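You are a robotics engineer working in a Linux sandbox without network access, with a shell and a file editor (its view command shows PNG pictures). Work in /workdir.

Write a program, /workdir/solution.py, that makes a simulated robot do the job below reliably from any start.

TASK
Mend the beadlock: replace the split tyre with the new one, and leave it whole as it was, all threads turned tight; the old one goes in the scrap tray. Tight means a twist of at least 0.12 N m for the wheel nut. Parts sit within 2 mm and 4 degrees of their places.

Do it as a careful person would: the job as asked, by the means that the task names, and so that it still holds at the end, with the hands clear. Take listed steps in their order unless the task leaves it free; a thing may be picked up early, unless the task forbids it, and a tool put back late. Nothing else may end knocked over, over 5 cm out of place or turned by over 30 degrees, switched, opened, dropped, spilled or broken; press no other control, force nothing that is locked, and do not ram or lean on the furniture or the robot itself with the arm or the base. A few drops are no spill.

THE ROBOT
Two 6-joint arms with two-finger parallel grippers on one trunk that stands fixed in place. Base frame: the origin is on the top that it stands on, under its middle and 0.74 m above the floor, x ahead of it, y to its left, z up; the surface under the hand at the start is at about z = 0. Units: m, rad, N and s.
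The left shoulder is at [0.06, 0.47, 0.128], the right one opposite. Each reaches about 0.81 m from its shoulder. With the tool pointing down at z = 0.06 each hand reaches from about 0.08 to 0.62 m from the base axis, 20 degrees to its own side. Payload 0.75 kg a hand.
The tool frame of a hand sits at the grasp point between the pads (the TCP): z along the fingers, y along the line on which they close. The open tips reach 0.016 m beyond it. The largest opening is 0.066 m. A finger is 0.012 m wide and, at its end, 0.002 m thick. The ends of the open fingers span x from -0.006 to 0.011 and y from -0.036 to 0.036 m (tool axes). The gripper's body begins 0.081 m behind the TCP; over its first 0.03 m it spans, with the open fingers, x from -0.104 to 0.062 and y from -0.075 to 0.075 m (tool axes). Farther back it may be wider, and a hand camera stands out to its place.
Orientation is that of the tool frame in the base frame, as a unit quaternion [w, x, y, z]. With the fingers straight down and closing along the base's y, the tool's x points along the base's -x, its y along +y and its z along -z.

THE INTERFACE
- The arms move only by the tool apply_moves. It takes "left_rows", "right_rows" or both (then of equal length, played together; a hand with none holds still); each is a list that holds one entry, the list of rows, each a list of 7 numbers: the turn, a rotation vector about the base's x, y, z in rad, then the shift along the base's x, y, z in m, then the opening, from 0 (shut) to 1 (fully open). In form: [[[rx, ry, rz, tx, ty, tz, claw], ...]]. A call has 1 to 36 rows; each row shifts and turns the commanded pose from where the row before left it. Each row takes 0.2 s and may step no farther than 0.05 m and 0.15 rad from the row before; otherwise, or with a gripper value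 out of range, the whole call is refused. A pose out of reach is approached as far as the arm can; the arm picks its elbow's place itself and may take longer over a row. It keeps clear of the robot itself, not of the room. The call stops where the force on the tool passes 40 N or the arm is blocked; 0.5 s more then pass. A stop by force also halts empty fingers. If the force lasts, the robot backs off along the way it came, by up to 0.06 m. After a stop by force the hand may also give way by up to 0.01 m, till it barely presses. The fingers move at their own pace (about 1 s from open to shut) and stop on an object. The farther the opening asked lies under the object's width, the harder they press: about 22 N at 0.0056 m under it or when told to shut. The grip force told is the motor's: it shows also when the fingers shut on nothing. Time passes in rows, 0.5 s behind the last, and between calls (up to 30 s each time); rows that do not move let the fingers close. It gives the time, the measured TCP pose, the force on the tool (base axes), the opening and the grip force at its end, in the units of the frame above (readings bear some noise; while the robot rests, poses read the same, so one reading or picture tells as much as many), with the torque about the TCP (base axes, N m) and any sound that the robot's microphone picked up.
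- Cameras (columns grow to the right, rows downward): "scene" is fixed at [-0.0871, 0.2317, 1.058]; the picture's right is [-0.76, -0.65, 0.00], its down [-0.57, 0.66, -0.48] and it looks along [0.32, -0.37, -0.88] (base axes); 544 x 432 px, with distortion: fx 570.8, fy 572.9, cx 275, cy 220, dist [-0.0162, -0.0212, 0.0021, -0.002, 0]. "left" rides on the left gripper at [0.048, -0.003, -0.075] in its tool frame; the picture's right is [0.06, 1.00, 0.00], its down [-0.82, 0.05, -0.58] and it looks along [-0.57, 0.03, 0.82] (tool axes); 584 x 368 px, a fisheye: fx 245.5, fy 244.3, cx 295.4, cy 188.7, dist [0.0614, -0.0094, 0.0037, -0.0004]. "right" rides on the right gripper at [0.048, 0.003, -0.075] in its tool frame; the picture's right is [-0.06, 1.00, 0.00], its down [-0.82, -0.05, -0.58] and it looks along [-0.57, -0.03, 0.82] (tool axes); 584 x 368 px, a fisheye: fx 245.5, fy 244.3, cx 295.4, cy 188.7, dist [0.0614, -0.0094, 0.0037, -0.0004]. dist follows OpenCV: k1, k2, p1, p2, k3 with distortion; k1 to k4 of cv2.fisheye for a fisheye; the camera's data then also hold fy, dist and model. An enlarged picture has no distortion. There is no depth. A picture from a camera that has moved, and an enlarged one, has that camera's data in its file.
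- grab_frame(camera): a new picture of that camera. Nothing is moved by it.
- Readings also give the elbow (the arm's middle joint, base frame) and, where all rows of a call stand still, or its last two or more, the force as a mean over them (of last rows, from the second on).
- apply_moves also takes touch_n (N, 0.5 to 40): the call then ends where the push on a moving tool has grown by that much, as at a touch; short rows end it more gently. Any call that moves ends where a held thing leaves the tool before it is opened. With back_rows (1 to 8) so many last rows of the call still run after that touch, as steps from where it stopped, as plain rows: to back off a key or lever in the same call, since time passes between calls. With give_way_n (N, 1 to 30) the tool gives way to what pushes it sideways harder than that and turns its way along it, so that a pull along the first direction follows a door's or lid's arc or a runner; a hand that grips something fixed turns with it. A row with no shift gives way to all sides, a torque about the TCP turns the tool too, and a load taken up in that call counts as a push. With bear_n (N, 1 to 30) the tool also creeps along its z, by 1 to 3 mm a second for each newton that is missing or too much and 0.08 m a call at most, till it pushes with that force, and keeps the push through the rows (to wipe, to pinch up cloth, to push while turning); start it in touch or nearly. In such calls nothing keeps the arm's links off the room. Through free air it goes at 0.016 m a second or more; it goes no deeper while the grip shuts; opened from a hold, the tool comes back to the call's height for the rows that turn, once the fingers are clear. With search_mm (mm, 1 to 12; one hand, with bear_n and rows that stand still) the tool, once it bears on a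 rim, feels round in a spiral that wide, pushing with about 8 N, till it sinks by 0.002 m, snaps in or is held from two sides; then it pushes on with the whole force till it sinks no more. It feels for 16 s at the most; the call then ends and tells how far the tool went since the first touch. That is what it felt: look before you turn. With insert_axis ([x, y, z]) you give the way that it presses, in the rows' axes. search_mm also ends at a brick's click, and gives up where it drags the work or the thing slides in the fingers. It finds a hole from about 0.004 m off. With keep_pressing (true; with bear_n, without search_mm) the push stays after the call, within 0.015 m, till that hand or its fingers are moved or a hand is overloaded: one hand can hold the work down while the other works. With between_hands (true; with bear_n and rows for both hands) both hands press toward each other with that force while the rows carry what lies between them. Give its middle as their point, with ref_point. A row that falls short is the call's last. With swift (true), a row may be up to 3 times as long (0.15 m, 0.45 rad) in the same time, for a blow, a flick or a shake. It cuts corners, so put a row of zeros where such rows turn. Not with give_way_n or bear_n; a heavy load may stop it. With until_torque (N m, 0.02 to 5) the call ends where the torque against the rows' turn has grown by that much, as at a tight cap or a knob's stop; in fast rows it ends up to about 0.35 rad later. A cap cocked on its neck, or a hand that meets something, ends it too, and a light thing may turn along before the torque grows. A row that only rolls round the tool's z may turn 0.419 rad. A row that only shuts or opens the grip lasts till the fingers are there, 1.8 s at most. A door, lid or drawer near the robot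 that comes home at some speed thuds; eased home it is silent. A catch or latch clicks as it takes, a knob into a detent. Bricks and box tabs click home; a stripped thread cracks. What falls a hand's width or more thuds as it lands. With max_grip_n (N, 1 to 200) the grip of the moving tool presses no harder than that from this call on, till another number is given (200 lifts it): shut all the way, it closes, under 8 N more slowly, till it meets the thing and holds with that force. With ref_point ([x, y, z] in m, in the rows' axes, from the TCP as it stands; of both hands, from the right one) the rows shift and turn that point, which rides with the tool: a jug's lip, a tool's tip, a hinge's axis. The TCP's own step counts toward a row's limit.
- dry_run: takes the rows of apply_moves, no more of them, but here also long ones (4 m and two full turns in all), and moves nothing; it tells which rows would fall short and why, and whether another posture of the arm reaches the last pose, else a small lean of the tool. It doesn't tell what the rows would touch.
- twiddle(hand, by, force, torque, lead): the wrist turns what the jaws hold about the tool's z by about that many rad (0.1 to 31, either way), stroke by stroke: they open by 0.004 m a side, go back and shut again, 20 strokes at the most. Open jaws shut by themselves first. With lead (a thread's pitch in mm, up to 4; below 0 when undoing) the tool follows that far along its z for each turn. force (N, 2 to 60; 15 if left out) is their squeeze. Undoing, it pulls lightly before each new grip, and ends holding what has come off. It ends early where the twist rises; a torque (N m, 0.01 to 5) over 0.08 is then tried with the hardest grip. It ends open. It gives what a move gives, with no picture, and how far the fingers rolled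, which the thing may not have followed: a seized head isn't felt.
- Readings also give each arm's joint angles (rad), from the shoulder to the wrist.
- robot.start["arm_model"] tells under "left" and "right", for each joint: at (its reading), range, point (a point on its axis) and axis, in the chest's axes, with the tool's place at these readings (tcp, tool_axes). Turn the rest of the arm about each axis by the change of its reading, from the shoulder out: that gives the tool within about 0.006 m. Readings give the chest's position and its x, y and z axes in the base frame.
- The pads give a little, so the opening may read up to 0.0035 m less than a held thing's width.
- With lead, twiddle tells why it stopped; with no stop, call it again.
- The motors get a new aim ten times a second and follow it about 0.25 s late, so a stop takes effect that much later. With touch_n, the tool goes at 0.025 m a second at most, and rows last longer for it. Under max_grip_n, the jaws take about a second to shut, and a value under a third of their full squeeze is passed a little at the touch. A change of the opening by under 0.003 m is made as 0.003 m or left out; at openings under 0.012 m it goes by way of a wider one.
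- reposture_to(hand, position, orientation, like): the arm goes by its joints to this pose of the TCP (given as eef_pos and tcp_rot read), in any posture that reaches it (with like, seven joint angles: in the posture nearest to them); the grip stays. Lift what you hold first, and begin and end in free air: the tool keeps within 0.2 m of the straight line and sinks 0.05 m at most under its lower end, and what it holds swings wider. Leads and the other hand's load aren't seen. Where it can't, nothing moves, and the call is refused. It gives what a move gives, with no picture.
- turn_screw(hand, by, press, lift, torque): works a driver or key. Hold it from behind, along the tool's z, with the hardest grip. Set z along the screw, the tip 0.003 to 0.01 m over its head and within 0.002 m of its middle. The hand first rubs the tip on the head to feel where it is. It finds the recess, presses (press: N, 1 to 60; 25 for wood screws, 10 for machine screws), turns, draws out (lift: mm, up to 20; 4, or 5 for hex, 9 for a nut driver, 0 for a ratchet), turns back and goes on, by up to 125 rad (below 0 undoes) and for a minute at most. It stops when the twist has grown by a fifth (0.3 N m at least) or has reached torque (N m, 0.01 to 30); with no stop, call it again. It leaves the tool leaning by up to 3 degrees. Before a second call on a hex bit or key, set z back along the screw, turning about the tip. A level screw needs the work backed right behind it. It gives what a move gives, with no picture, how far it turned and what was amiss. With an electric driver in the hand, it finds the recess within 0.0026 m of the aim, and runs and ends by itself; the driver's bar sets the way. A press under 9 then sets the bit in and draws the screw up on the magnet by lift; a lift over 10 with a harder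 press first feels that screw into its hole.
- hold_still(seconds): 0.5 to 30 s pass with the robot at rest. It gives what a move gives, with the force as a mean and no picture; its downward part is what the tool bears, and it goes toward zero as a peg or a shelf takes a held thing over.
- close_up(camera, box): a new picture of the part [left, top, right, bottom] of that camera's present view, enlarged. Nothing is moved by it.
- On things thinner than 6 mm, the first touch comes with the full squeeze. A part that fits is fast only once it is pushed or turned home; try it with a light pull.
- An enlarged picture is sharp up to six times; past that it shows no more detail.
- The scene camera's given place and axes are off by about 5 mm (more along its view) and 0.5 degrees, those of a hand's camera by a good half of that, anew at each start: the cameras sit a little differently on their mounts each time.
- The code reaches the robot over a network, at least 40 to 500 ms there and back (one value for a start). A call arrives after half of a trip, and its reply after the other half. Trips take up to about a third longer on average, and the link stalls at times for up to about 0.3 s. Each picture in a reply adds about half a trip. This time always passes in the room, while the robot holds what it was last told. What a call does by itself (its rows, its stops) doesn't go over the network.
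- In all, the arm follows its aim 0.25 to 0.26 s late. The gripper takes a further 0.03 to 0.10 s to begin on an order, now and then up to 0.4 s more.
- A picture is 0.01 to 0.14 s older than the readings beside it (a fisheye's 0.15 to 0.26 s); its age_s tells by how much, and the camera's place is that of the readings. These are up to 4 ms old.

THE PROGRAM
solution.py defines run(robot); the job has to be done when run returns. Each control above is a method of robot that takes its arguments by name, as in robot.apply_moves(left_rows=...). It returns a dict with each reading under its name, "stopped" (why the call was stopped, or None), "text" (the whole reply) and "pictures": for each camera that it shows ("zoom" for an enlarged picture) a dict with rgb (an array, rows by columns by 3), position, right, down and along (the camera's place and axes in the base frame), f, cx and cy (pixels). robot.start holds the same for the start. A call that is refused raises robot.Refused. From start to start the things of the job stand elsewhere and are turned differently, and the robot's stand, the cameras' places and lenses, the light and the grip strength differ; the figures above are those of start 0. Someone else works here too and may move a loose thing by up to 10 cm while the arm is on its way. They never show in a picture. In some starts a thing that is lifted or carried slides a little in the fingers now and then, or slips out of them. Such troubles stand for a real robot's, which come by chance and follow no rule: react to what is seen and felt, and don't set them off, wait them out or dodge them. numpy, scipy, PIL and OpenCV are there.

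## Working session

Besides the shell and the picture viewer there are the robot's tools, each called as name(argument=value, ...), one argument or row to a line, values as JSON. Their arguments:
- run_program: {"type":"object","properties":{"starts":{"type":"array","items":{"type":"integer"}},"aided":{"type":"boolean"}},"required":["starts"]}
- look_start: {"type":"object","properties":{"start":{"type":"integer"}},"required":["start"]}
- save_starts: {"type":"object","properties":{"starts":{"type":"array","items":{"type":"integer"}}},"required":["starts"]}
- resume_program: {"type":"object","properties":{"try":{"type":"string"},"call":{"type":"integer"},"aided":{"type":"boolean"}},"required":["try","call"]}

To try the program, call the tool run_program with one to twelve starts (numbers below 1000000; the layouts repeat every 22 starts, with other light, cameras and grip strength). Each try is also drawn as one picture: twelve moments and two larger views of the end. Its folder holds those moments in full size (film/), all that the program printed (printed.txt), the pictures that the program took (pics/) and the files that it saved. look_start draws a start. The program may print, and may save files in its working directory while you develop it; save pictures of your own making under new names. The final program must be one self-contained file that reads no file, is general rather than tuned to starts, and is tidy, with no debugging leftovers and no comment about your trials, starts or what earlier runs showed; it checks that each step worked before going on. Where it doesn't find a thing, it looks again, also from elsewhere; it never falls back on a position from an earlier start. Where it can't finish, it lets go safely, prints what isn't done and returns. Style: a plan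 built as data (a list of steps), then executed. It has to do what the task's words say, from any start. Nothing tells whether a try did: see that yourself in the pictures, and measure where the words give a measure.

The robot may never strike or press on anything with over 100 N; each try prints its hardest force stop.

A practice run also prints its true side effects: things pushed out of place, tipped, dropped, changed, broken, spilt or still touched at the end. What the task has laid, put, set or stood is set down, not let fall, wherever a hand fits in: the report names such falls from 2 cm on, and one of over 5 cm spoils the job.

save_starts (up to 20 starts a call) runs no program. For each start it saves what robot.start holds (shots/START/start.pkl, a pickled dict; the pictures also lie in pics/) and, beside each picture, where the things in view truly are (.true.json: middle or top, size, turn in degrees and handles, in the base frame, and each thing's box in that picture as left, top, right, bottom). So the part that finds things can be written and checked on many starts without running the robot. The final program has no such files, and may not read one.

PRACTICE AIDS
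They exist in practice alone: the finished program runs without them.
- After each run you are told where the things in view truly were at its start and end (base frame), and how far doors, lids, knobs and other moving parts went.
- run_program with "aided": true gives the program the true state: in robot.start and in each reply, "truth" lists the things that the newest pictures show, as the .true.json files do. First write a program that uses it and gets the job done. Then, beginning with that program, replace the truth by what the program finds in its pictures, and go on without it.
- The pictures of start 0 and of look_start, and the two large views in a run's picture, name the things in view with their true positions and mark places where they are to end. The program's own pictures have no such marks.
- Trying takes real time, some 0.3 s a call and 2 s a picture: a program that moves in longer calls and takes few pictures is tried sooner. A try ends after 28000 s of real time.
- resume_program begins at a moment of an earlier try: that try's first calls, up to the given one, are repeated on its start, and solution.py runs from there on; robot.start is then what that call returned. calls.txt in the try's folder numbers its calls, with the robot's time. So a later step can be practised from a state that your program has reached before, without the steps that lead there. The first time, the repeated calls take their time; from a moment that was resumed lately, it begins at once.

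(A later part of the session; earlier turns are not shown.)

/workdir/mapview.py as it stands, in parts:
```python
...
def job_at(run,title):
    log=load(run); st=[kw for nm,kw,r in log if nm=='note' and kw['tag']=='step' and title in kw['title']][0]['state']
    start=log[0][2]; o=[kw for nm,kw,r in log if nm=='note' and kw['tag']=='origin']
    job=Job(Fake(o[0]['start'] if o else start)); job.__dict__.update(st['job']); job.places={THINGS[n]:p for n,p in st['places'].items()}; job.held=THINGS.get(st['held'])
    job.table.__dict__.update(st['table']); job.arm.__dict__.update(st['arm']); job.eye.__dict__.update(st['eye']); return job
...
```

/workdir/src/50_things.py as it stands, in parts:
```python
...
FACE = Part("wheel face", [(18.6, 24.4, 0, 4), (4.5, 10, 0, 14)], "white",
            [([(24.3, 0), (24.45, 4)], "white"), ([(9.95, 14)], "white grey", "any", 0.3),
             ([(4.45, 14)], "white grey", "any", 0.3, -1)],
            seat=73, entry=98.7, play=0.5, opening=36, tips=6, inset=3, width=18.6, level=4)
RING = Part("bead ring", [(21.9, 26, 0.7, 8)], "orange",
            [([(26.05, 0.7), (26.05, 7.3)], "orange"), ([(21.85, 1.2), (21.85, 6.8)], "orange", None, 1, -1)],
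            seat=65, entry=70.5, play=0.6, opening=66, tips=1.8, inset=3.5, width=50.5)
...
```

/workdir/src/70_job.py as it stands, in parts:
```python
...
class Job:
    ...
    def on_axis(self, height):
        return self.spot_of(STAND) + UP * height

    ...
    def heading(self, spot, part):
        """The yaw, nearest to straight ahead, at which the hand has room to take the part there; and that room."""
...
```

```bash
cd /workdir; ls runs; cat runs/022_start14/out.txt | cut -c1-200
```

```text
003_start0
004_start0
005_start0
005_start13
005_start20
005_start5
006_start0
006_start20
007_start0
007_start20
008_start0
009_start0
010_start0
011_start0
012_start0
013_start0
014_start0
015_start0
016_start0
017_start0
018_start0
019_start0
020_start1
020_start12
020_start14
020_start17
020_start18
020_start20
020_start4
020_start8
021_start8
022_start1
022_start12
022_start14
022_start18
022_start20
022_start4
== find the stand call 0 t 0
  3 fingers n 92 0.99 at [125.6 -234.6 306.3] d[-5.3 2.2 6.3] tilt 1.2
  7 fingers n 93 1.00 at [175.4 -317.3 206.] d[-5.2 2.2 6.6] tilt 0.3
  9 whole n272 0.80 at [189. -306.6 5.7] d[-0.3 0.1 5.7] tilt 1.7 hand [-7.7 11.7 194.1] w65.9
  11 whole n282 0.78 at [201.5 -298.1 0.2] d[-0.8 2.5 0.2] tilt 0.3 hand [5.4 0.6 162.1] w65.9
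  13 whole n177 0.76 at [198.9 -301.8 -0.3] d[-3.1 -2.2 -0.3] tilt 0.1 hand [-44.6 -63.5 159.3] w65.9
  15 whole n160 0.72 at [201.4 -299.6 0.2] d[-0.1 -0.1 0.2] tilt 0.1 hand [-51.4 61.6 160.9] w65.9
  17 whole n271 0.78 at [201.8 -300. 0.1] d[0.2 -0.3 0.1] tilt 0.0 hand [1.9 -2.8 160.2] w65.9
  19 whole n257 0.79 at [202.1 -299.8 -0.3] d[0.5 0. -0.3] tilt 0.0 hand [6.6 -4.4 145.8] w65.9
  21 whole n278 0.83 at [201.5 -300. 0.1] d[-0.1 0.1 0.1] tilt 0.1 hand [3.8 -0.9 139.5] w65.9
== find the new tyre and the tray call 21 t 39
== unscrew the wheel nut call 29 t 56
  33 wheel nut n 67 0.95 at [201.6 -299.9 87.3] d[-0. 0.1 0.3] tilt 0.1 hand [1.6 1.3 61.2] w44.0 | fix 0.88 rel [-0. 0.1 87.3] | true [197. -300. 87.] y-90.0 t0
  35 wheel nut n 70 0.99 at [201.7 -299.9 87.1] d[0. 0.1 -0.1] tilt 0.3 hand [1.4 0.4 13.5] w44.0 | fix 0.87 rel [-0. 0.1 87.1] | true [197. -300. 87.] y-90.0 t0
       turn -5.20 q6 -2.57 lag -0.0001 T -0.06 w 26.5 F [1.6, -0.9, 0.0]
  44 wheel nut n 70 0.98 at [201.7 -299.9 88.1] d[0. -0. 1.] tilt 0.4 hand [1.4 1. 13.3] w44.6 | fix 0.87 rel [-0. 0.1 88.1] | true [197. -300. 88.] y-151.0 t0
       turn -5.20 q6 -2.60 lag -0.0098 T -0.07 w 26.5 F [-1.3, -3.9, 0.9]
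  53 wheel nut n 71 1.00 at [201.7 -299.8 89.2] d[0. 0. 1.1] tilt 0.5 hand [1.3 0.5 12.1] w44.6 | fix 0.87 rel [0. 0.2 89.2] | true [197. -300. 89.] y146.0 t0
       turn -5.20 q6 -2.61 lag -0.0007 T -0.06 w 26.5 F [-3.1, -3.5, 2.6]
  62 wheel nut n 70 0.98 at [201.8 -300. 90.1] d[0.1 -0.2 0.9] tilt 0.5 hand [1. -0. 12.1] w44.6 | fix 0.87 rel [0.1 0. 90.1] | true [197. -300. 90.] y81.0 t0
       turn -5.20 q6 -2.59 lag 0.0005 T -0.05 w 26.5 F [-5.5, -7.2, 2.3]
  71 wheel nut n 71 1.00 at [201.6 -299.8 91.3] d[-0.1 0.2 1.2] tilt 0.5 hand [0.7 0.1 16.1] w44.6 | fix 0.87 rel [-0. 0.2 91.3] | true [197. -300. 91.] y17.0 t0
       turn -5.20 q6 -2.59 lag -0.0127 T -0.06 w 27.0 F [-0.1, -2.7, -3.3]
  80 wheel nut n 70 0.99 at [201.7 -299.8 92.3] d[0.1 -0. 1.] tilt 0.4 hand [0.2 1. 16.1] w44.0 | fix 0.88 rel [0. 0.2 92.3] | true [197. -300. 92.] y-46.0 t0
       turn -5.20 q6 -2.57 lag -0.0099 T -0.03 w 26.5 F [-2.5, -4.5, 0.7]
  89 wheel nut n 70 0.99 at [201.7 -299.9 93.3] d[-0. -0.1 1.] tilt 0.4 hand [0.5 -0.4 16.9] w43.5 | fix 0.84 rel [0. 0.1 93.3] | true [197. -300. 93.] y-106.0 t0
       turn -5.20 q6 -2.57 lag -0.0091 T -0.01 w 26.5 F [-1.0, -0.9, -2.9]
  96 wheel nut n 54 0.96 at [201.8 -299.9 94.9] d[0.1 -0. 1.6] tilt 0.5 hand [-0.8 0.2 16.7] w26.5 | fix 0.87 rel [0.1 0.1 94.9] | true [197. -300. 94.] y-169.0 t0
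  98 wheel nut n 55 0.97 at [201.8 -299.9 95.] d[0.1 -0. 0.1] tilt 0.6 hand [-0.4 0.3 17.2] w26.7 | fix 0.86 rel [0.2 0.1 95.] | true [197. -300. 94.] y-169.0 t0
  101 wheel nut n 70 0.98 at [201.7 -300. 94.3] d[-0.1 -0. -0.7] tilt 0.4 hand [-0.5 -1.1 20.5] w43.5 | fix 0.88 rel [0.1 0. 94.3] | true [197. -300. 94.] y-169.0 t0
       turn -5.20 q6 -2.55 lag -0.0177 T -0.07 w 27.0 F [-3.7, -5.2, 0.2]
  108 wheel nut n 46 0.85 at [201.7 -299.9 95.5] d[0. 0.1 1.2] tilt 0.7 hand [0.1 0.2 17.4] w27.0 | fix 0.87 rel [0.1 0.1 95.5] | true [197. -300. 95.] y128.0 t3
  110 wheel nut n 38 0.78 at [203.1 -297.7 99.7] d[1.3 2.2 4.2] tilt 0.9 hand [0.1 0.3 17.4] w27.0 | fix 0.86 rel [1.4 2.4 99.7] | true [198. -298. 99.] y128.0 t3
  112 wheel nut n 54 0.95 at [203.3 -295.8 127.3] d[0.4 -0.1 0.3] tilt 3.2 hand [0.5 0.2 17.1] w27.0 | fix 0.86 rel [1.6 4.2 127.3] | true [198. -296. 127.] y127.0 t4
== set the nut aside call 112 t 276
  113 wheel nut n 54 0.94 at [203.1 -295.7 127.3] d[-0. 0.1 0.] tilt 3.6 hand [0.5 0.1 17.1] w27.0 | fix 0.87 rel [1.5 4.3 127.3] | true [198. -296. 127.] y127.0 t4
  117 wheel nut n 46 0.82 at [245.7 -417.2 59.] d[0.1 -0.1 -0.1] tilt 0.4 hand [0.4 0. 17.2] w26.7 | true [241. -417. 59.] y-72.0 t1
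  123 wheel nut n 67 0.93 at [241.7 -419.7 0.8] d[1.7 0.3 0.8] tilt 0.4 hand [-1.3 0.9 74.5] w44.6 | true [237. -420. 1.] y-79.0 t0
== set the face aside call 123 t 301
  126 wheel face n107 1.00 at [201.6 -300. 73.5] d[-0.1 0. 0.5] tilt 0.1 hand [-0.1 1. 72.4] w35.4 | fix 0.88 rel [-0.1 0. 73.5] | true [197. -300. 73.] y-90.0 t0
  131 wheel face n 78 0.98 at [201.7 -300. 73.4] d[0.1 0. -0.] tilt 0.2 hand [3.1 -0.5 22.6] w35.4 | fix 0.92 rel [-0. 0. 73.4] | true [197. -300. 73.] y-90.0 t0
  134 wheel face n 78 0.98 at [201.7 -300. 73.4] d[0. -0. -0.] tilt 0.3 hand [3.5 0.7 22.2] w35.4 | fix 0.91 rel [0. 0. 73.4] | true [197. -300. 73.] y-90.0 t0
  137 wheel face n 78 0.82 at [201.7 -301.1 123.5] d[0.1 0.1 0.2] tilt 0.3 hand [3.5 0.1 22.1] w18.6 | fix 0.91 rel [-0. -1.1 123.5] | true [197. -301. 123.] y-90.0 t0
  140 wheel face n 91 0.98 at [86. -199.5 47.1] d[0. -0.1 -1.9] tilt 1.0 hand [3.5 0.1 23.9] w18.6 | true [82. -200. 47.] y-89.0 t1
  146 wheel face n128 0.98 at [92.1 -199.2 -0.2] d[2.1 0.8 -0.2] tilt 0.0 hand [-0.2 1.5 74.6] w35.6 | true [88. -200. 0.] y-90.0 t0
== set the bead ring aside call 146 t 339
  149 bead ring n 99 1.00 at [201.7 -300. 65.4] d[0.1 0. 0.4] tilt 0.2 hand [-2. -0.3 79.6] w65.6 | fix 0.89 rel [0.1 0. 65.4] | true [197. -300. 65.] y-90.0 t0
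  154 bead ring n 82 0.89 at [201.8 -300. 65.4] d[0.1 0. 0.1] tilt 0.2 hand [3.1 -1. 16.5] w65.6 | fix 0.92 rel [0.2 0. 65.4] | true [197. -300. 65.] y-90.0 t0
  158 bead ring n 87 0.94 at [201.9 -300. 65.4] d[0. -0. -0.] tilt 0.3 hand [3.4 0.1 16.5] w65.6 | fix 0.91 rel [0.2 -0. 65.4] | true [197. -300. 65.] y-90.0 t0
  161 bead ring n121 0.96 at [201.9 -300.6 129.3] d[0.6 0.1 -0.1] tilt 0.1 hand [3.2 0.1 16.5] w50.5 | fix 0.94 rel [0.3 -0.6 129.3] | true [197. -301. 129.] y-90.0 t0
  164 bead ring n125 0.99 at [278.7 -488.5 60.6] d[0. -0. 0.] tilt 0.8 hand [3.2 0.1 16.4] w50.5 | true [274. -488. 60.] y-89.0 t1
  170 bead ring n140 0.99 at [281.6 -489.3 -0.1] d[1.6 0.7 -0.1] tilt 0.4 hand [-3. 2.4 74.1] w65.6 | true [277. -489. 0.] y-90.0 t0
== put the split tyre in the scrap tray call 170 t 383
  173 split tyre n 40 0.85 at [201.9 -300. 38.9] d[0.2 0. -0.1] tilt 0.1 hand [-2.1 4.6 103.4] w65.6 | fix 0.89 rel [0.2 0. 38.9] | true [197. -300. 39.] y-90.0 t0
  177 split tyre n 31 0.89 at [202. -300. 39.1] d[0.1 -0. 0.2] tilt 0.0 hand [2.5 0.6 28.6] w65.6 | fix 0.93 rel [0.3 0. 39.1] | true [197. -300. 39.] y-90.0 t0
  180 split tyre n 74 0.71 at [204.4 -299.7 120.] d[0.2 0.1 -1.8] tilt 1.5 hand [2.8 0.1 30.3] w55.9 | fix 0.91 rel [2.8 0.3 120.] | true [199. -300. 120.] y-87.0 t1
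  182 scrap tray n 80 0.80 at [180.8 -109.6 0.6] d[-1.9 1.3 0.6] tilt 0.0 hand [2.4 7.1 143.4] w55.9 | true [176. -110. 0.] y-115.0 t0
  184 split tyre n 81 0.83 at [179.8 -107.1 71.] d[1.2 0. -4.1] tilt 1.1 hand [1.6 0.2 34.4] w55.9 | true [175. -107. 72.] y-84.0 t0
  190 split tyre n 89 0.82 at [184.6 -110.3 2.9] d[3.8 -0.6 -1.1] tilt 0.8 hand [-3.4 0.2 72.1] w65.9 | true [179. -110. 4.] y-83.0 t0
== put on the new tyre call 190 t 418
  193 new tyre n143 1.00 at [117. -280.2 0.2] d[-1.5 4.6 0.2] tilt 0.1 hand [2.8 1.7 73.2] w65.9 | true [113. -281. 0.] y146.0 t0
  198 new tyre n143 1.00 at [117. -280.2 0.2] d[-0. 0. -0.] tilt 0.1 hand [2.1 0.9 27.9] w65.9 | true [113. -281. 0.] y146.0 t0
  201 new tyre n143 1.00 at [115.9 -283.8 48.1] d[0. 0.1 0.] tilt 0.1 hand [1.9 0.1 27.9] w55.9 | true [112. -284. 48.] y146.0 t0
  203 new tyre n139 0.97 at [203.2 -301.7 112.5] d[-0. -0. -0.] tilt 0.4 hand [1.9 0.1 28.] w55.9 | fix 0.90 rel [1.5 -1.7 112.5] | true [198. -301. 112.] y147.0 t0
  208 new tyre n143 1.00 at [201. -299.5 73.4] d[0. -0. 0.] tilt 0.1 hand [1.9 0.1 27.9] w55.9 | fix 0.91 rel [-0.6 0.5 73.4] | true [196. -299. 73.] y146.0 t0
  210 new tyre n142 0.99 at [202.4 -299.2 67.9] d[-0. -0. -0.] tilt 0.2 hand [1.9 0. 27.9] w55.9 | fix 0.92 rel [0.7 0.8 67.9] | true [198. -299. 67.] y146.0 t0
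  215 new tyre n115 1.00 at [201.8 -299.4 39.5] d[0.1 0.6 0.5] tilt 0.1 hand [-1.1 -0.7 105.8] w65.9 | fix 0.88 rel [0.1 0.6 39.5] | true [197. -299. 39.] y146.0 t0
== put on the bead ring call 215 t 461
  218 bead ring n140 0.99 at [281.9 -489.3 0.3] d[0.3 0. 0.4] tilt 0.4 hand [-1.9 -1. 75.8] w65.9 | true [277. -489. 0.] y-90.0 t0
  223 bead ring n138 0.97 at [281.7 -489.6 0.1] d[-0.2 -0.3 -0.3] tilt 0.3 hand [4.8 -0.6 19.1] w65.9 | true [277. -489. 0.] y-90.0 t0
  227 bead ring n137 0.96 at [281.7 -489.4 0.] d[0. 0.1 -0.] tilt 0.3 hand [2.2 -1.1 17.9] w65.9 | true [277. -489. 0.] y-90.0 t0
  229 bead ring n137 0.96 at [281.8 -489.4 -0.1] d[0.1 0. -0.1] tilt 0.3 hand [3.3 0. 17.7] w65.9 | true [277. -489. 0.] y-90.0 t0
  232 bead ring n127 0.99 at [281.9 -488.1 60.2] d[0.2 0. -0.2] tilt 0.4 hand [3.4 0.1 17.9] w50.8 | true [277. -488. 60.] y-87.0 t0
  234 bead ring n121 0.95 at [202.9 -299.9 114.2] d[0. -0. -0.] tilt 0.3 hand [3.4 0.1 18.] w50.8 | fix 0.92 rel [1.2 0.1 114.2] | true [198. -300. 114.] y-71.0 t0
  239 bead ring n 89 0.70 at [202.2 -299.8 74.1] d[-0.1 -0. 0.1] tilt 0.6 hand [3.5 0.1 17.8] w50.8 | fix 0.92 rel [0.6 0.2 74.1] | true [198. -300. 74.] y-71.0 t0
  241 bead ring n 70 0.89 at [201.2 -300.1 66.1] d[0.1 0. 0.1] tilt 0.5 hand [3.4 0.1 17.7] w50.8 | fix 0.92 rel [-0.4 -0.1 66.1] | true [197. -300. 66.] y-71.0 t1
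  246 bead ring n 98 1.00 at [201.4 -300.3 65.4] d[-0.3 -0.3 0.4] tilt 0.2 hand [-0.9 0.2 78.2] w65.9 | fix 0.88 rel [-0.3 -0.3 65.4] | true [197. -300. 65.] y-71.0 t0
== put on the face call 246 t 511
  249 wheel face n128 0.97 at [92.1 -199.3 -0.3] d[0.1 -0.1 -0.1] tilt 0.1 hand [0.3 1.8 74.9] w35.9 | true [88. -200. 0.] y-90.0 t0
  254 wheel face n102 0.95 at [91.9 -199.2 -0.1] d[-0.2 0.1 0.2] tilt 0.0 hand [3.2 0.1 22.5] w35.9 | true [88. -200. 0.] y-89.0 t0
  257 wheel face n 84 0.95 at [92.7 -203.7 51.9] d[0. 0.2 -0.1] tilt 0.5 hand [3.2 0.2 22.5] w18.6 | true [88. -204. 52.] y-89.0 t1
  259 wheel face n 76 0.82 at [202.1 -300. 113.2] d[-0. -0. 0.1] tilt 0.8 hand [3.2 0.2 22.4] w18.6 | fix 0.92 rel [0.5 0. 113.2] | true [198. -300. 113.] y-91.0 t1
  264 wheel face n 80 0.92 at [201.5 -299.8 101.7] d[-0. -0. 0.] tilt 0.6 hand [3.2 0.2 22.4] w18.6 | fix 0.92 rel [-0.1 0.2 101.7] | true [197. -300. 101.] y-91.0 t1
  266 wheel face n 85 0.96 at [201.2 -299.5 94.4] d[0. -0. -0.] tilt 0.7 hand [3.2 0.2 22.4] w18.6 | fix 0.94 rel [-0.4 0.5 94.4] | true [197. -300. 94.] y-91.0 t1
  271 wheel face n107 0.99 at [202.1 -299.9 73.5] d[0.4 0.1 0.5] tilt 0.1 hand [0. -0.5 72.] w35.6 | fix 0.87 rel [0.4 0.1 73.5] | true [198. -300. 73.] y-91.0 t0
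== put on the nut call 271 t 552
  274 wheel nut n 65 0.91 at [241.5 -419.6 0.9] d[-0.2 0.1 0.1] tilt 0.4 hand [0.6 -1.7 74.6] w43.5 | true [237. -420. 1.] y-79.0 t0
  279 wheel nut n 62 0.85 at [241.8 -419.8 0.8] d[0.3 -0.2 -0.2] tilt 0.5 hand [0.8 -1.9 17.3] w43.5 | true [237. -420. 1.] y-79.0 t0
  283 wheel nut n 63 0.86 at [241.7 -419.8 0.6] d[-0.1 0. -0.1] tilt 0.6 hand [0.3 -0.3 18.4] w43.5 | true [237. -420. 1.] y-79.0 t0
  286 wheel nut n 43 0.78 at [240.6 -418.1 54.1] d[-0.2 0.1 -3.5] tilt 0.6 hand [0.6 0.1 22.] w26.5 | true [236. -418. 54.] y-80.0 t1
  288 wheel nut n 52 0.93 at [201.7 -299. 112.9] d[0. -0. -0.1] tilt 0.7 hand [0.5 0.1 22.1] w26.5 | fix 0.87 rel [-0. 1. 112.9] | true [197. -299. 112.] y-79.0 t0
  293 wheel nut n 56 0.98 at [201.6 -300.2 101.9] d[0.1 0. -0.1] tilt 0.4 hand [0.4 0.1 22.2] w26.5 | fix 0.90 rel [-0.1 -0.2 101.9] | true [197. -300. 102.] y-80.0 t0
  295 wheel nut n 54 0.93 at [201.6 -300.1 95.1] d[-0. -0. 0.] tilt 0.5 hand [0.5 0. 22.1] w26.5 | fix 0.88 rel [-0.1 -0.1 95.1] | true [197. -300. 95.] y-79.0 t0
  300 wheel nut n 71 1.00 at [201.6 -300. 95.1] d[-0.1 0. 0.4] tilt 0.2 hand [-0.9 0.1 49.7] w44.6 | fix 0.90 rel [-0.1 0. 95.1] | true [197. -300. 95.] y-80.0 t0
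== turn the nut tight call 300 t 597
  304 wheel nut n 69 0.97 at [201.6 -300.1 95.1] d[-0. -0.1 -0.] tilt 0.2 hand [2.8 -0.2 50.4] w44.6 | fix 0.88 rel [-0.1 -0.1 95.1] | true [197. -300. 95.] y-80.0 t0
  306 wheel nut n 70 0.98 at [201.8 -300. 95.2] d[0.3 0.1 0.1] tilt 0.4 hand [0.7 0.6 14.4] w44.6 | fix 0.88 rel [0.2 0. 95.2] | true [197. -300. 95.] y-80.0 t0
       turn 1.30 q6 -1.28 lag -0.0085 T 0.04 w 26.5 F [3.6, 6.8, 3.4]
       turn 1.30 q6 0.03 lag -0.0142 T 0.02 w 26.5 F [8.1, 9.2, 1.6]
       turn 1.30 q6 1.35 lag -0.0369 T 0.03 w 26.5 F [3.2, -0.4, -8.3]
       turn 1.30 q6 2.64 lag -0.0282 T 0.08 w 26.5 F [-1.2, -1.3, -2.5]
  318 wheel nut n 71 1.00 at [201.7 -300. 94.3] d[-0.2 0. -0.9] tilt 0.6 hand [2.7 -1.5 19.3] w43.5 | fix 0.89 rel [-0. 0. 94.3] | true [197. -300. 94.] y-15.0 t0
       turn 1.30 q6 -1.31 lag 0.0055 T 0.05 w 26.5 F [3.3, 6.2, 3.9]
       turn 1.30 q6 0.00 lag -0.0079 T 0.02 w 26.5 F [0.5, 3.9, 1.6]
       turn 1.30 q6 1.33 lag -0.0353 T 0.02 w 26.5 F [1.4, 2.6, 0.7]
       turn 1.30 q6 2.62 lag -0.0281 T 0.07 w 26.5 F [-2.7, -0.8, -2.6]
  330 wheel nut n 69 0.97 at [201.7 -300. 93.3] d[0.1 -0. -1.] tilt 0.8 hand [1.7 -1. 19.3] w44.6 | fix 0.88 rel [0. -0. 93.3] | true [197. -300. 93.] y49.0 t0
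       turn 1.30 q6 -1.29 lag 0.0044 T 0.04 w 26.7 F [3.3, 6.9, 2.9]
       turn 1.30 q6 0.02 lag -0.0134 T -0.01 w 26.7 F [6.6, 7.1, 3.2]
       turn 1.30 q6 1.35 lag -0.0360 T -0.04 w 26.7 F [7.0, 1.9, -0.4]
       turn 1.30 q6 2.64 lag -0.0335 T 0.08 w 26.7 F [-1.1, -0.9, -1.5]
  342 wheel nut n 71 1.00 at [201.7 -300.1 92.3] d[-0. -0.1 -1.] tilt 0.8 hand [2.8 -1.5 19.5] w43.7 | fix 0.89 rel [0. -0.1 92.3] | true [197. -300. 92.] y114.0 t0
       turn 1.30 q6 -1.30 lag -0.0023 T 0.07 w 26.7 F [6.3, 8.0, 1.1]
       turn 1.30 q6 0.02 lag -0.0195 T 0.03 w 26.7 F [5.7, 4.4, -1.3]
       turn 1.30 q6 1.33 lag -0.0301 T 0.01 w 26.7 F [4.0, 5.9, 0.2]
       turn 1.30 q6 2.63 lag -0.0378 T 0.06 w 26.7 F [0.5, -1.2, -3.9]
  354 wheel nut n 70 0.98 at [201.7 -300. 91.2] d[-0. 0.1 -1.1] tilt 0.8 hand [3.3 -0.7 19.2] w43.5 | fix 0.90 rel [0. -0. 91.2] | true [197. -300. 91.] y176.0 t0
       turn 1.30 q6 -1.29 lag 0.0005 T 0.07 w 27.0 F [0.3, 6.3, 2.5]
       turn 1.30 q6 0.02 lag -0.0141 T 0.01 w 27.0 F [8.5, 9.4, 0.0]
       turn 1.30 q6 1.35 lag -0.0400 T 0.00 w 27.0 F [5.9, 3.6, 0.3]
       turn 1.30 q6 2.64 lag -0.0342 T 0.06 w 27.0 F [-1.3, -1.9, -1.7]
  366 wheel nut n 69 0.97 at [201.7 -300. 90.2] d[-0. -0. -1.] tilt 0.9 hand [2.6 -0.6 19.8] w44.0 | fix 0.90 rel [-0. -0. 90.2] | true [197. -300. 90.] y-121.0 t0
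       turn 1.30 q6 -1.28 lag -0.0117 T 0.02 w 26.7 F [6.4, 6.8, 3.0]
       turn 1.30 q6 0.03 lag -0.0187 T 0.01 w 26.5 F [7.1, 8.6, -0.1]
       turn 1.30 q6 1.35 lag -0.0363 T 0.03 w 26.5 F [6.9, 4.1, -4.3]
       turn 1.30 q6 2.65 lag -0.0353 T 0.08 w 26.5 F [-0.5, -1.3, -1.5]
  378 wheel nut n 70 0.98 at [201.6 -299.9 89.1] d[-0. 0.1 -1.] tilt 0.9 hand [4.5 -1.7 19.2] w43.5 | fix 0.88 rel [-0. 0.1 89.1] | true [197. -300. 89.] y-59.0 t0
       turn 1.30 q6 -1.28 lag -0.0078 T 0.05 w 26.5 F [2.6, 6.2, 3.3]
       turn 1.30 q6 0.02 lag -0.0149 T 0.04 w 26.5 F [3.4, 7.2, -0.1]
       turn 1.30 q6 1.35 lag -0.0403 T 0.00 w 26.5 F [3.5, 3.8, -0.4]
       turn 1.30 q6 2.64 lag -0.0362 T 0.08 w 26.7 F [-3.6, 0.7, -1.1]
  390 wheel nut n 68 0.96 at [201.8 -300. 88.1] d[0.1 -0.1 -1.1] tilt 1.0 hand [2.5 -1.6 16.4] w43.5 | fix 0.87 rel [0.1 -0. 88.1] | true [197. -300. 88.] y5.0 t0
       turn 0.25 q6 -2.33 lag -0.0130 T 0.07 w 26.7 F [-3.0, 1.9, -3.0]
       turn 0.25 q6 -2.08 lag -0.0113 T 0.10 w 26.7 F [-2.8, 6.1, -4.7]
       turn 0.25 q6 -1.83 lag -0.0086 T 0.10 w 26.7 F [-1.8, 7.1, -6.1]
       turn 0.25 q6 -1.58 lag -0.0083 T 0.11 w 26.7 F [-0.9, 6.5, -5.0]
       turn 0.25 q6 -1.33 lag -0.0133 T 0.11 w 26.7 F [1.8, 8.4, -3.7]
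       turn 0.25 q6 -1.08 lag -0.0091 T 0.04 w 26.7 F [4.4, 9.5, -2.5]
       turn 0.25 q6 -0.83 lag -0.0107 T 0.07 w 26.7 F [4.3, 10.8, -2.2]
       turn 0.25 q6 -0.58 lag -0.0148 T 0.08 w 26.7 F [6.6, 11.8, 0.7]
       turn 0.25 q6 -0.33 lag -0.0125 T 0.11 w 26.5 F [7.2, 9.0, -0.3]
       turn 0.25 q6 -0.07 lag -0.0162 T 0.11 w 26.5 F [3.0, 4.6, 0.3]
       turn 0.25 q6 0.17 lag -0.0099 T 0.15 w 26.5 F [6.3, 8.8, -0.2]
       turn 0.25 q6 0.42 lag -0.0153 T 0.15 w 26.5 F [8.9, 9.2, 0.7]
       turn 0.25 q6 0.68 lag -0.0184 T 0.16 w 26.5 F [8.1, 7.7, -1.5]
       turn 0.25 q6 0.92 lag -0.0130 T 0.26 w 26.5 F [5.4, 6.6, 0.1]
       turn 0.25 q6 1.18 lag -0.0212 T 0.33 w 26.5 F [5.7, 4.3, -0.5]
  413 wheel nut n 67 0.96 at [201.7 -300. 87.4] d[-0.1 0.1 -0.7] tilt 0.8 hand [3.2 0.7 58.9] w44.3 | fix 0.89 rel [0. 0. 87.4] | true [197. -300. 87.] y164.0 t0
== withdraw call 413 t 838
The beadlock is mended.
cpu 16 s
```

```bash
cd /workdir; for s in 021_start8 022_start1 022_start4 022_start12 022_start14; do echo $s; grep -E "wheel face" runs/$s/out.txt | sed -E 's/.*hand/hand/' | awk '{printf "%s ", $(NF-1)}'; echo; grep -E "bead ring n" runs/$s/out.txt | awk '{printf "%s ", $(NF-1)}'; echo; grep "turn 0.25" runs/$s/out.txt | awk '{printf "%s ", $8}'; echo; done; grep -E "face|==" runs/022_start12/out.txt | cut -c1-170
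```

```text
021_start8
y-89.0 y-89.0 y-89.0 y-89.0 y-89.0 y-89.0 y-89.0 y-89.0 y-89.0 y-92.0 y-92.0 y-92.0 y-92.0 

0.07 0.07 0.05 0.08 0.16 0.10 0.16 0.23 0.20 0.28 0.30 0.38 0.13 
022_start1
y-90.0 y-90.0 y-89.0 y-89.0 y-89.0 y-89.0 y-89.0 y-89.0 y-90.0 y-90.0 y-90.0 y-90.0 y-90.0 y-90.0 y-90.0 y-86.0 
y-90.0 y-90.0 y-90.0 y-90.0 y-90.0 y-90.0 y-90.0 y-90.0 y-90.0 y-90.0 y-90.0 y-90.0 y-90.0 y-90.0 y-90.0 
0.08 0.09 0.06 0.11 0.09 0.12 0.13 0.17 0.23 0.29 
022_start4
y-89.0 y-89.0 y-89.0 y-89.0 y-90.0 y-90.0 y-90.0 y-90.0 y-90.0 y-90.0 y-90.0 y-90.0 y-90.0 
y-90.0 y-90.0 y-90.0 y-89.0 y-89.0 y-89.0 y-89.0 y-89.0 y-89.0 y-89.0 y-89.0 y-89.0 
0.05 0.01 0.02 0.02 0.10 0.08 0.05 0.14 0.16 0.16 0.19 0.25 0.32 
022_start12
y-90.0 y-90.0 y-90.0 y-90.0 y-89.0 y-89.0 y-89.0 y-89.0 y-89.0 y-89.0 y-89.0 y31.0 y30.0 y30.0 y30.0 y32.0 
y-90.0 y-90.0 y-90.0 y-90.0 y-90.0 y-90.0 y-90.0 y-90.0 y-90.0 y-74.0 y-75.0 y-76.0 y-75.0 y-75.0 y-75.0 
0.06 0.08 0.14 0.14 0.17 0.13 0.12 0.21 0.19 0.33 0.27 
022_start14
y-90.0 y-90.0 y-90.0 y-90.0 y-89.0 y-90.0 y-90.0 y-89.0 y-89.0 y-91.0 y-91.0 y-91.0 y-91.0 
y-90.0 y-90.0 y-90.0 y-90.0 y-89.0 y-90.0 y-90.0 y-90.0 y-90.0 y-90.0 y-87.0 y-71.0 y-71.0 y-71.0 y-71.0 
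0.07 0.10 0.10 0.11 0.11 0.04 0.07 0.08 0.11 0.11 0.15 0.15 0.16 0.26 0.33 
== find the stand call 0 t 0
== find the new tyre and the tray call 21 t 38
== unscrew the wheel nut call 29 t 56
== set the nut aside call 106 t 266
== set the face aside call 117 t 288
  120 wheel face n105 1.00 at [244.6 -203.3 73.3] d[-0.1 0.1 0.3] tilt 0.1 hand [0.6 2.8 70.9] w35.4 | fix 0.86 rel [-0.1 0.1 73.3] | true [247. -200. 73.] y-90.0 t0
  125 wheel face n 76 0.98 at [244.6 -203.4 73.3] d[-0. -0. -0.] tilt 0.1 hand [1.8 0.4 20.3] w35.4 | fix 0.90 rel [-0.1 0.1 73.3] | true [247. -200. 73.] y-90.0 t0
  128 wheel face n 78 0.98 at [244.7 -203.4 73.3] d[0.1 0. -0.] tilt 0.1 hand [3.2 0.7 21.9] w35.4 | fix 0.89 rel [-0.1 0.1 73.3] | true [247. -200. 73.] y-90.0 t0
  131 wheel face n 75 0.73 at [243.5 -205.3 122.9] d[-0.1 0.2 0.2] tilt 0.1 hand [3.3 0.2 21.9] w18.6 | fix 0.87 rel [-1.3 -1.9 122.9] | true [246. -202. 122.] y-90.0 t0
  134 wheel face n 90 0.98 at [248.1 -319.2 53.6] d[0.1 0. -0.] tilt 0.5 hand [3.2 0.2 21.9] w18.6 | true [252. -316. 54.] y-89.0 t1
  140 wheel face n131 0.99 at [251.6 -318.2 -0.2] d[1.6 1.8 -0.2] tilt 0.2 hand [-2.4 2.7 74.5] w35.7 | true [256. -315. 0.] y-89.0 t0
== set the bead ring aside call 140 t 326
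== put the split tyre in the scrap tray call 157 t 355
== put on the new tyre call 182 t 398
== put on the bead ring call 207 t 442
== put on the face call 244 t 502
  247 wheel face n128 0.97 at [251.7 -317.7 -0.2] d[0.1 0.5 -0.] tilt 0.2 hand [0. 1.1 74.2] w35.7 | true [256. -315. 0.] y-89.0 t0
  252 wheel face n 95 0.84 at [251.7 -317.6 -0.1] d[-0.1 0.1 0.1] tilt 0.2 hand [1.8 -0.2 22.1] w35.7 | true [256. -315. 0.] y-89.0 t0
  256 wheel face n100 0.88 at [251.7 -317.7 -0.3] d[0.1 -0.1 -0.2] tilt 0.2 hand [3. 2. 20.8] w35.7 | true [256. -315. 0.] y-89.0 t0
  258 wheel face n 98 0.87 at [251.7 -317.5 -0.2] d[-0. 0.2 0.] tilt 0.2 hand [2.3 0.2 22.] w35.7 | true [256. -315. 0.] y-89.0 t0
  261 wheel face n 85 0.96 at [249.1 -319.4 53.1] d[0. -0.3 0.] tilt 0.2 hand [2.3 0. 22.] w18.6 | true [253. -316. 53.] y-89.0 t0
  263 wheel face n 59 0.59 at [244.6 -204.8 113.5] d[-0.2 -0.1 -0.3] tilt 0.9 hand [2.4 0.1 22.3] w18.6 | fix 0.88 rel [-0.1 -1.3 113.5] | true [247. -201. 114.] y31.0 t1
  268 wheel face n 66 0.66 at [245.9 -203.7 101.8] d[0.1 0.1 0.3] tilt 0.8 hand [2.4 0.1 22.] w18.6 | fix 0.88 rel [1.1 -0.2 101.8] | true [248. -200. 102.] y30.0 t1
  272 wheel face n 68 0.68 at [244.9 -203.8 101.9] d[-0. -0. 0.] tilt 0.8 hand [2.4 0.1 22.] w18.6 | fix 0.89 rel [0.1 -0.4 101.9] | true [247. -200. 102.] y30.0 t1
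  274 wheel face n 68 0.70 at [245.4 -202.5 96.5] d[0. 0. -0.] tilt 0.8 hand [2.4 0.1 22.] w18.6 | fix 0.88 rel [0.6 1. 96.5] | true [248. -199. 96.] y30.0 t1
  279 wheel face n102 0.98 at [244.5 -203. 73.3] d[-0.3 0.5 0.3] tilt 0.1 hand [-0.8 2.6 72.8] w35.7 | fix 0.90 rel [-0.3 0.5 73.3] | true [247. -200. 73.] y32.0 t0
== put on the nut call 279 t 565
== turn the nut tight call 324 t 640
== withdraw call 441 t 891
```

```bash
cd /workdir; cat devview.py; cat > tmp/q.py <<'E'
from mapview import *
for run in ('022_start12','022_start14'):
  for step in ('set the face aside','put on the bead ring','put on the face'):
    job=job_at(run,step); f=job.table.leaflet_foot; print(run,step,(f[np.isfinite(f)][::10]*1000).round())
    for part in (FACE,RING): print(part.name,job.heading(job.on_axis(part.seat),part))
    print({t.name:(p[:3,3]*1000).round() for t,p in job.places.items()})
E
python3 tmp/q.py 2>&1 || (cp tmp/q.py q.py; python3 q.py)
```

```text
from core import *
from PIL import Image
def draw(pic,thing,pose,bodies=(),im=None,scale=1):
    if im is None:
        im=np.ascontiguousarray(pic.rgb.copy())
        if scale!=1: im=cv2.resize(im,None,fx=scale,fy=scale,interpolation=cv2.INTER_CUBIC)
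    eye=apply(inverse(pose),pic.pose[:3,3])
    for e in thing.edges(eye):
        P=apply(pose,e.points); keep=pic.in_sight(P,bodies)&~thing.hides(pose,P,pic.pose[:3,3],-0.5*MM)
        if not keep.any(): continue
        pts,px,n=find_edges(pic,e,keep,pose,3)
        for p,q in zip(e.points[keep],pic.project(P[keep])):
            ok=len(pts) and np.abs(pts-p).sum(1).min()<1e-9
            cv2.circle(im,tuple(np.round((q+0.5)*scale-0.5).astype(int).tolist()),2,(0,255,0) if ok else (255,0,255),-1)
    return im
def sheet(ims,cols,out='/workdir/tmp/a.png',maxw=2000,labels=None):
    w=max(i.shape[1] for i in ims); h=max(i.shape[0] for i in ims); rows=(len(ims)+cols-1)//cols
    W=np.zeros((h*rows,w*cols,3),np.uint8)
    for k,i in enumerate(ims):
        i=np.ascontiguousarray(i.copy())
        if labels: cv2.putText(i,str(labels[k]),(4,24),cv2.FONT_HERSHEY_SIMPLEX,0.8,(0,255,255),2)
        W[(k//cols)*h:(k//cols)*h+i.shape[0],(k%cols)*w:(k%cols)*w+i.shape[1]]=i
    if W.shape[1]>maxw: W=cv2.resize(W,(maxw,int(W.shape[0]*maxw/W.shape[1])),interpolation=cv2.INTER_AREA)
    Image.fromarray(W).save(out)
022_start12 set the face aside [406. 386. 368. 350. 338. 338. 336. 336. 336. 336. 334. 334. 334. 334. 334. 334. 332. 332. 332. 332. 332. 330. 330. 330. 330. 330. 348. 370.]
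wheel face (np.float64(0.0), np.float64(0.0341505957138607))
bead ring (np.float64(0.0), np.float64(0.031299999999999994))
{'post': array([0., 0., 0.]), "arm's foot": array([  60., -470.,    0.]), 'tyre stand': array([ 245., -203.,    0.]), 'split tyre': array([ 245., -203.,   39.]), 'bead ring': array([ 245., -203.,   65.]), 'wheel face': array([ 245., -203.,   73.]), 'wheel nut': array([ 111., -199.,    1.]), 'new tyre': array([ 221., -129.,    0.]), 'scrap tray': array([167.,  -3.,   0.])}
022_start12 put on the bead ring [406. 386. 368. 350. 338. 338. 336. 336. 336. 336. 334. 334. 334. 334. 334. 334. 332. 332. 332. 332. 332. 330. 330. 330. 330. 330. 348. 370.]
wheel face (np.float64(0.0), np.float64(0.0341505957138607))
bead ring (np.float64(0.0), np.float64(0.031299999999999994))
{'post': array([0., 0., 0.]), "arm's foot": array([  60., -470.,    0.]), 'tyre stand': array([ 245., -203.,    0.]), 'split tyre': array([165.,  -3.,   3.]), 'bead ring': array([ 161., -298.,   -0.]), 'wheel face': array([ 252., -318.,   -0.]), 'wheel nut': array([ 111., -199.,    1.]), 'new tyre': array([ 245., -203.,   39.]), 'scrap tray': array([165.,  -3.,   0.])}
022_start12 put on the face [406. 386. 368. 350. 338. 338. 336. 336. 336. 336. 334. 334. 334. 334. 334. 334. 332. 332. 332. 332. 332. 330. 330. 330. 330. 330. 348. 370.]
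wheel face (np.float64(0.0), np.float64(0.0341505957138607))
bead ring (np.float64(0.0), np.float64(0.031299999999999994))
{'post': array([0., 0., 0.]), "arm's foot": array([  60., -470.,    0.]), 'tyre stand': array([ 245., -203.,    0.]), 'split tyre': array([165.,  -3.,   3.]), 'bead ring': array([ 245., -203.,   65.]), 'wheel face': array([ 252., -318.,   -0.]), 'wheel nut': array([ 111., -199.,    1.]), 'new tyre': array([ 245., -203.,   39.]), 'scrap tray': array([165.,  -3.,   0.])}
022_start14 set the face aside [532. 452. 360. 342. 340. 338. 336. 334. 332. 328. 326. 324. 322. 320. 318. 314. 312. 310. 308. 306. 304. 300. 298. 296. 300. 314. 330. 344. 358.]
wheel face (np.float64(0.0), np.float64(0.045809366171905466))
bead ring (np.float64(0.0), np.float64(0.045809366171905466))
{'post': array([0., 0., 0.]), "arm's foot": array([  60., -470.,    0.]), 'tyre stand': array([ 202., -300.,    0.]), 'split tyre': array([ 202., -300.,   39.]), 'bead ring': array([ 202., -300.,   65.]), 'wheel face': array([ 202., -300.,   73.]), 'wheel nut': array([ 242., -420.,    1.]), 'new tyre': array([ 119., -285.,    0.]), 'scrap tray': array([ 183., -111.,    0.])}
022_start14 put on the bead ring [532. 452. 360. 342. 340. 338. 336. 334. 332. 328. 326. 324. 322. 320. 318. 314. 312. 310. 308. 306. 304. 300. 298. 296. 300. 314. 330. 344. 358.]
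wheel face (np.float64(0.0), np.float64(0.045809366171905466))
bead ring (np.float64(0.0), np.float64(0.045809366171905466))
{'post': array([0., 0., 0.]), "arm's foot": array([  60., -470.,    0.]), 'tyre stand': array([ 202., -300.,    0.]), 'split tyre': array([ 185., -110.,    3.]), 'bead ring': array([ 282., -489.,   -0.]), 'wheel face': array([  92., -199.,   -0.]), 'wheel nut': array([ 242., -420.,    1.]), 'new tyre': array([ 202., -299.,   39.]), 'scrap tray': array([ 181., -110.,    1.])}
022_start14 put on the face [532. 452. 360. 342. 340. 338. 336. 334. 332. 328. 326. 324. 322. 320. 318. 314. 312. 310. 308. 306. 304. 300. 298. 296. 300. 314. 330. 344. 358.]
wheel face (np.float64(0.0), np.float64(0.045809366171905466))
bead ring (np.float64(0.0), np.float64(0.045809366171905466))
{'post': array([0., 0., 0.]), "arm's foot": array([  60., -470.,    0.]), 'tyre stand': array([ 202., -300.,    0.]), 'split tyre': array([ 185., -110.,    3.]), 'bead ring': array([ 201., -300.,   65.]), 'wheel face': array([  92., -199.,   -0.]), 'wheel nut': array([ 242., -420.,    1.]), 'new tyre': array([ 202., -299.,   39.]), 'scrap tray': array([ 181., -110.,    1.])}
```

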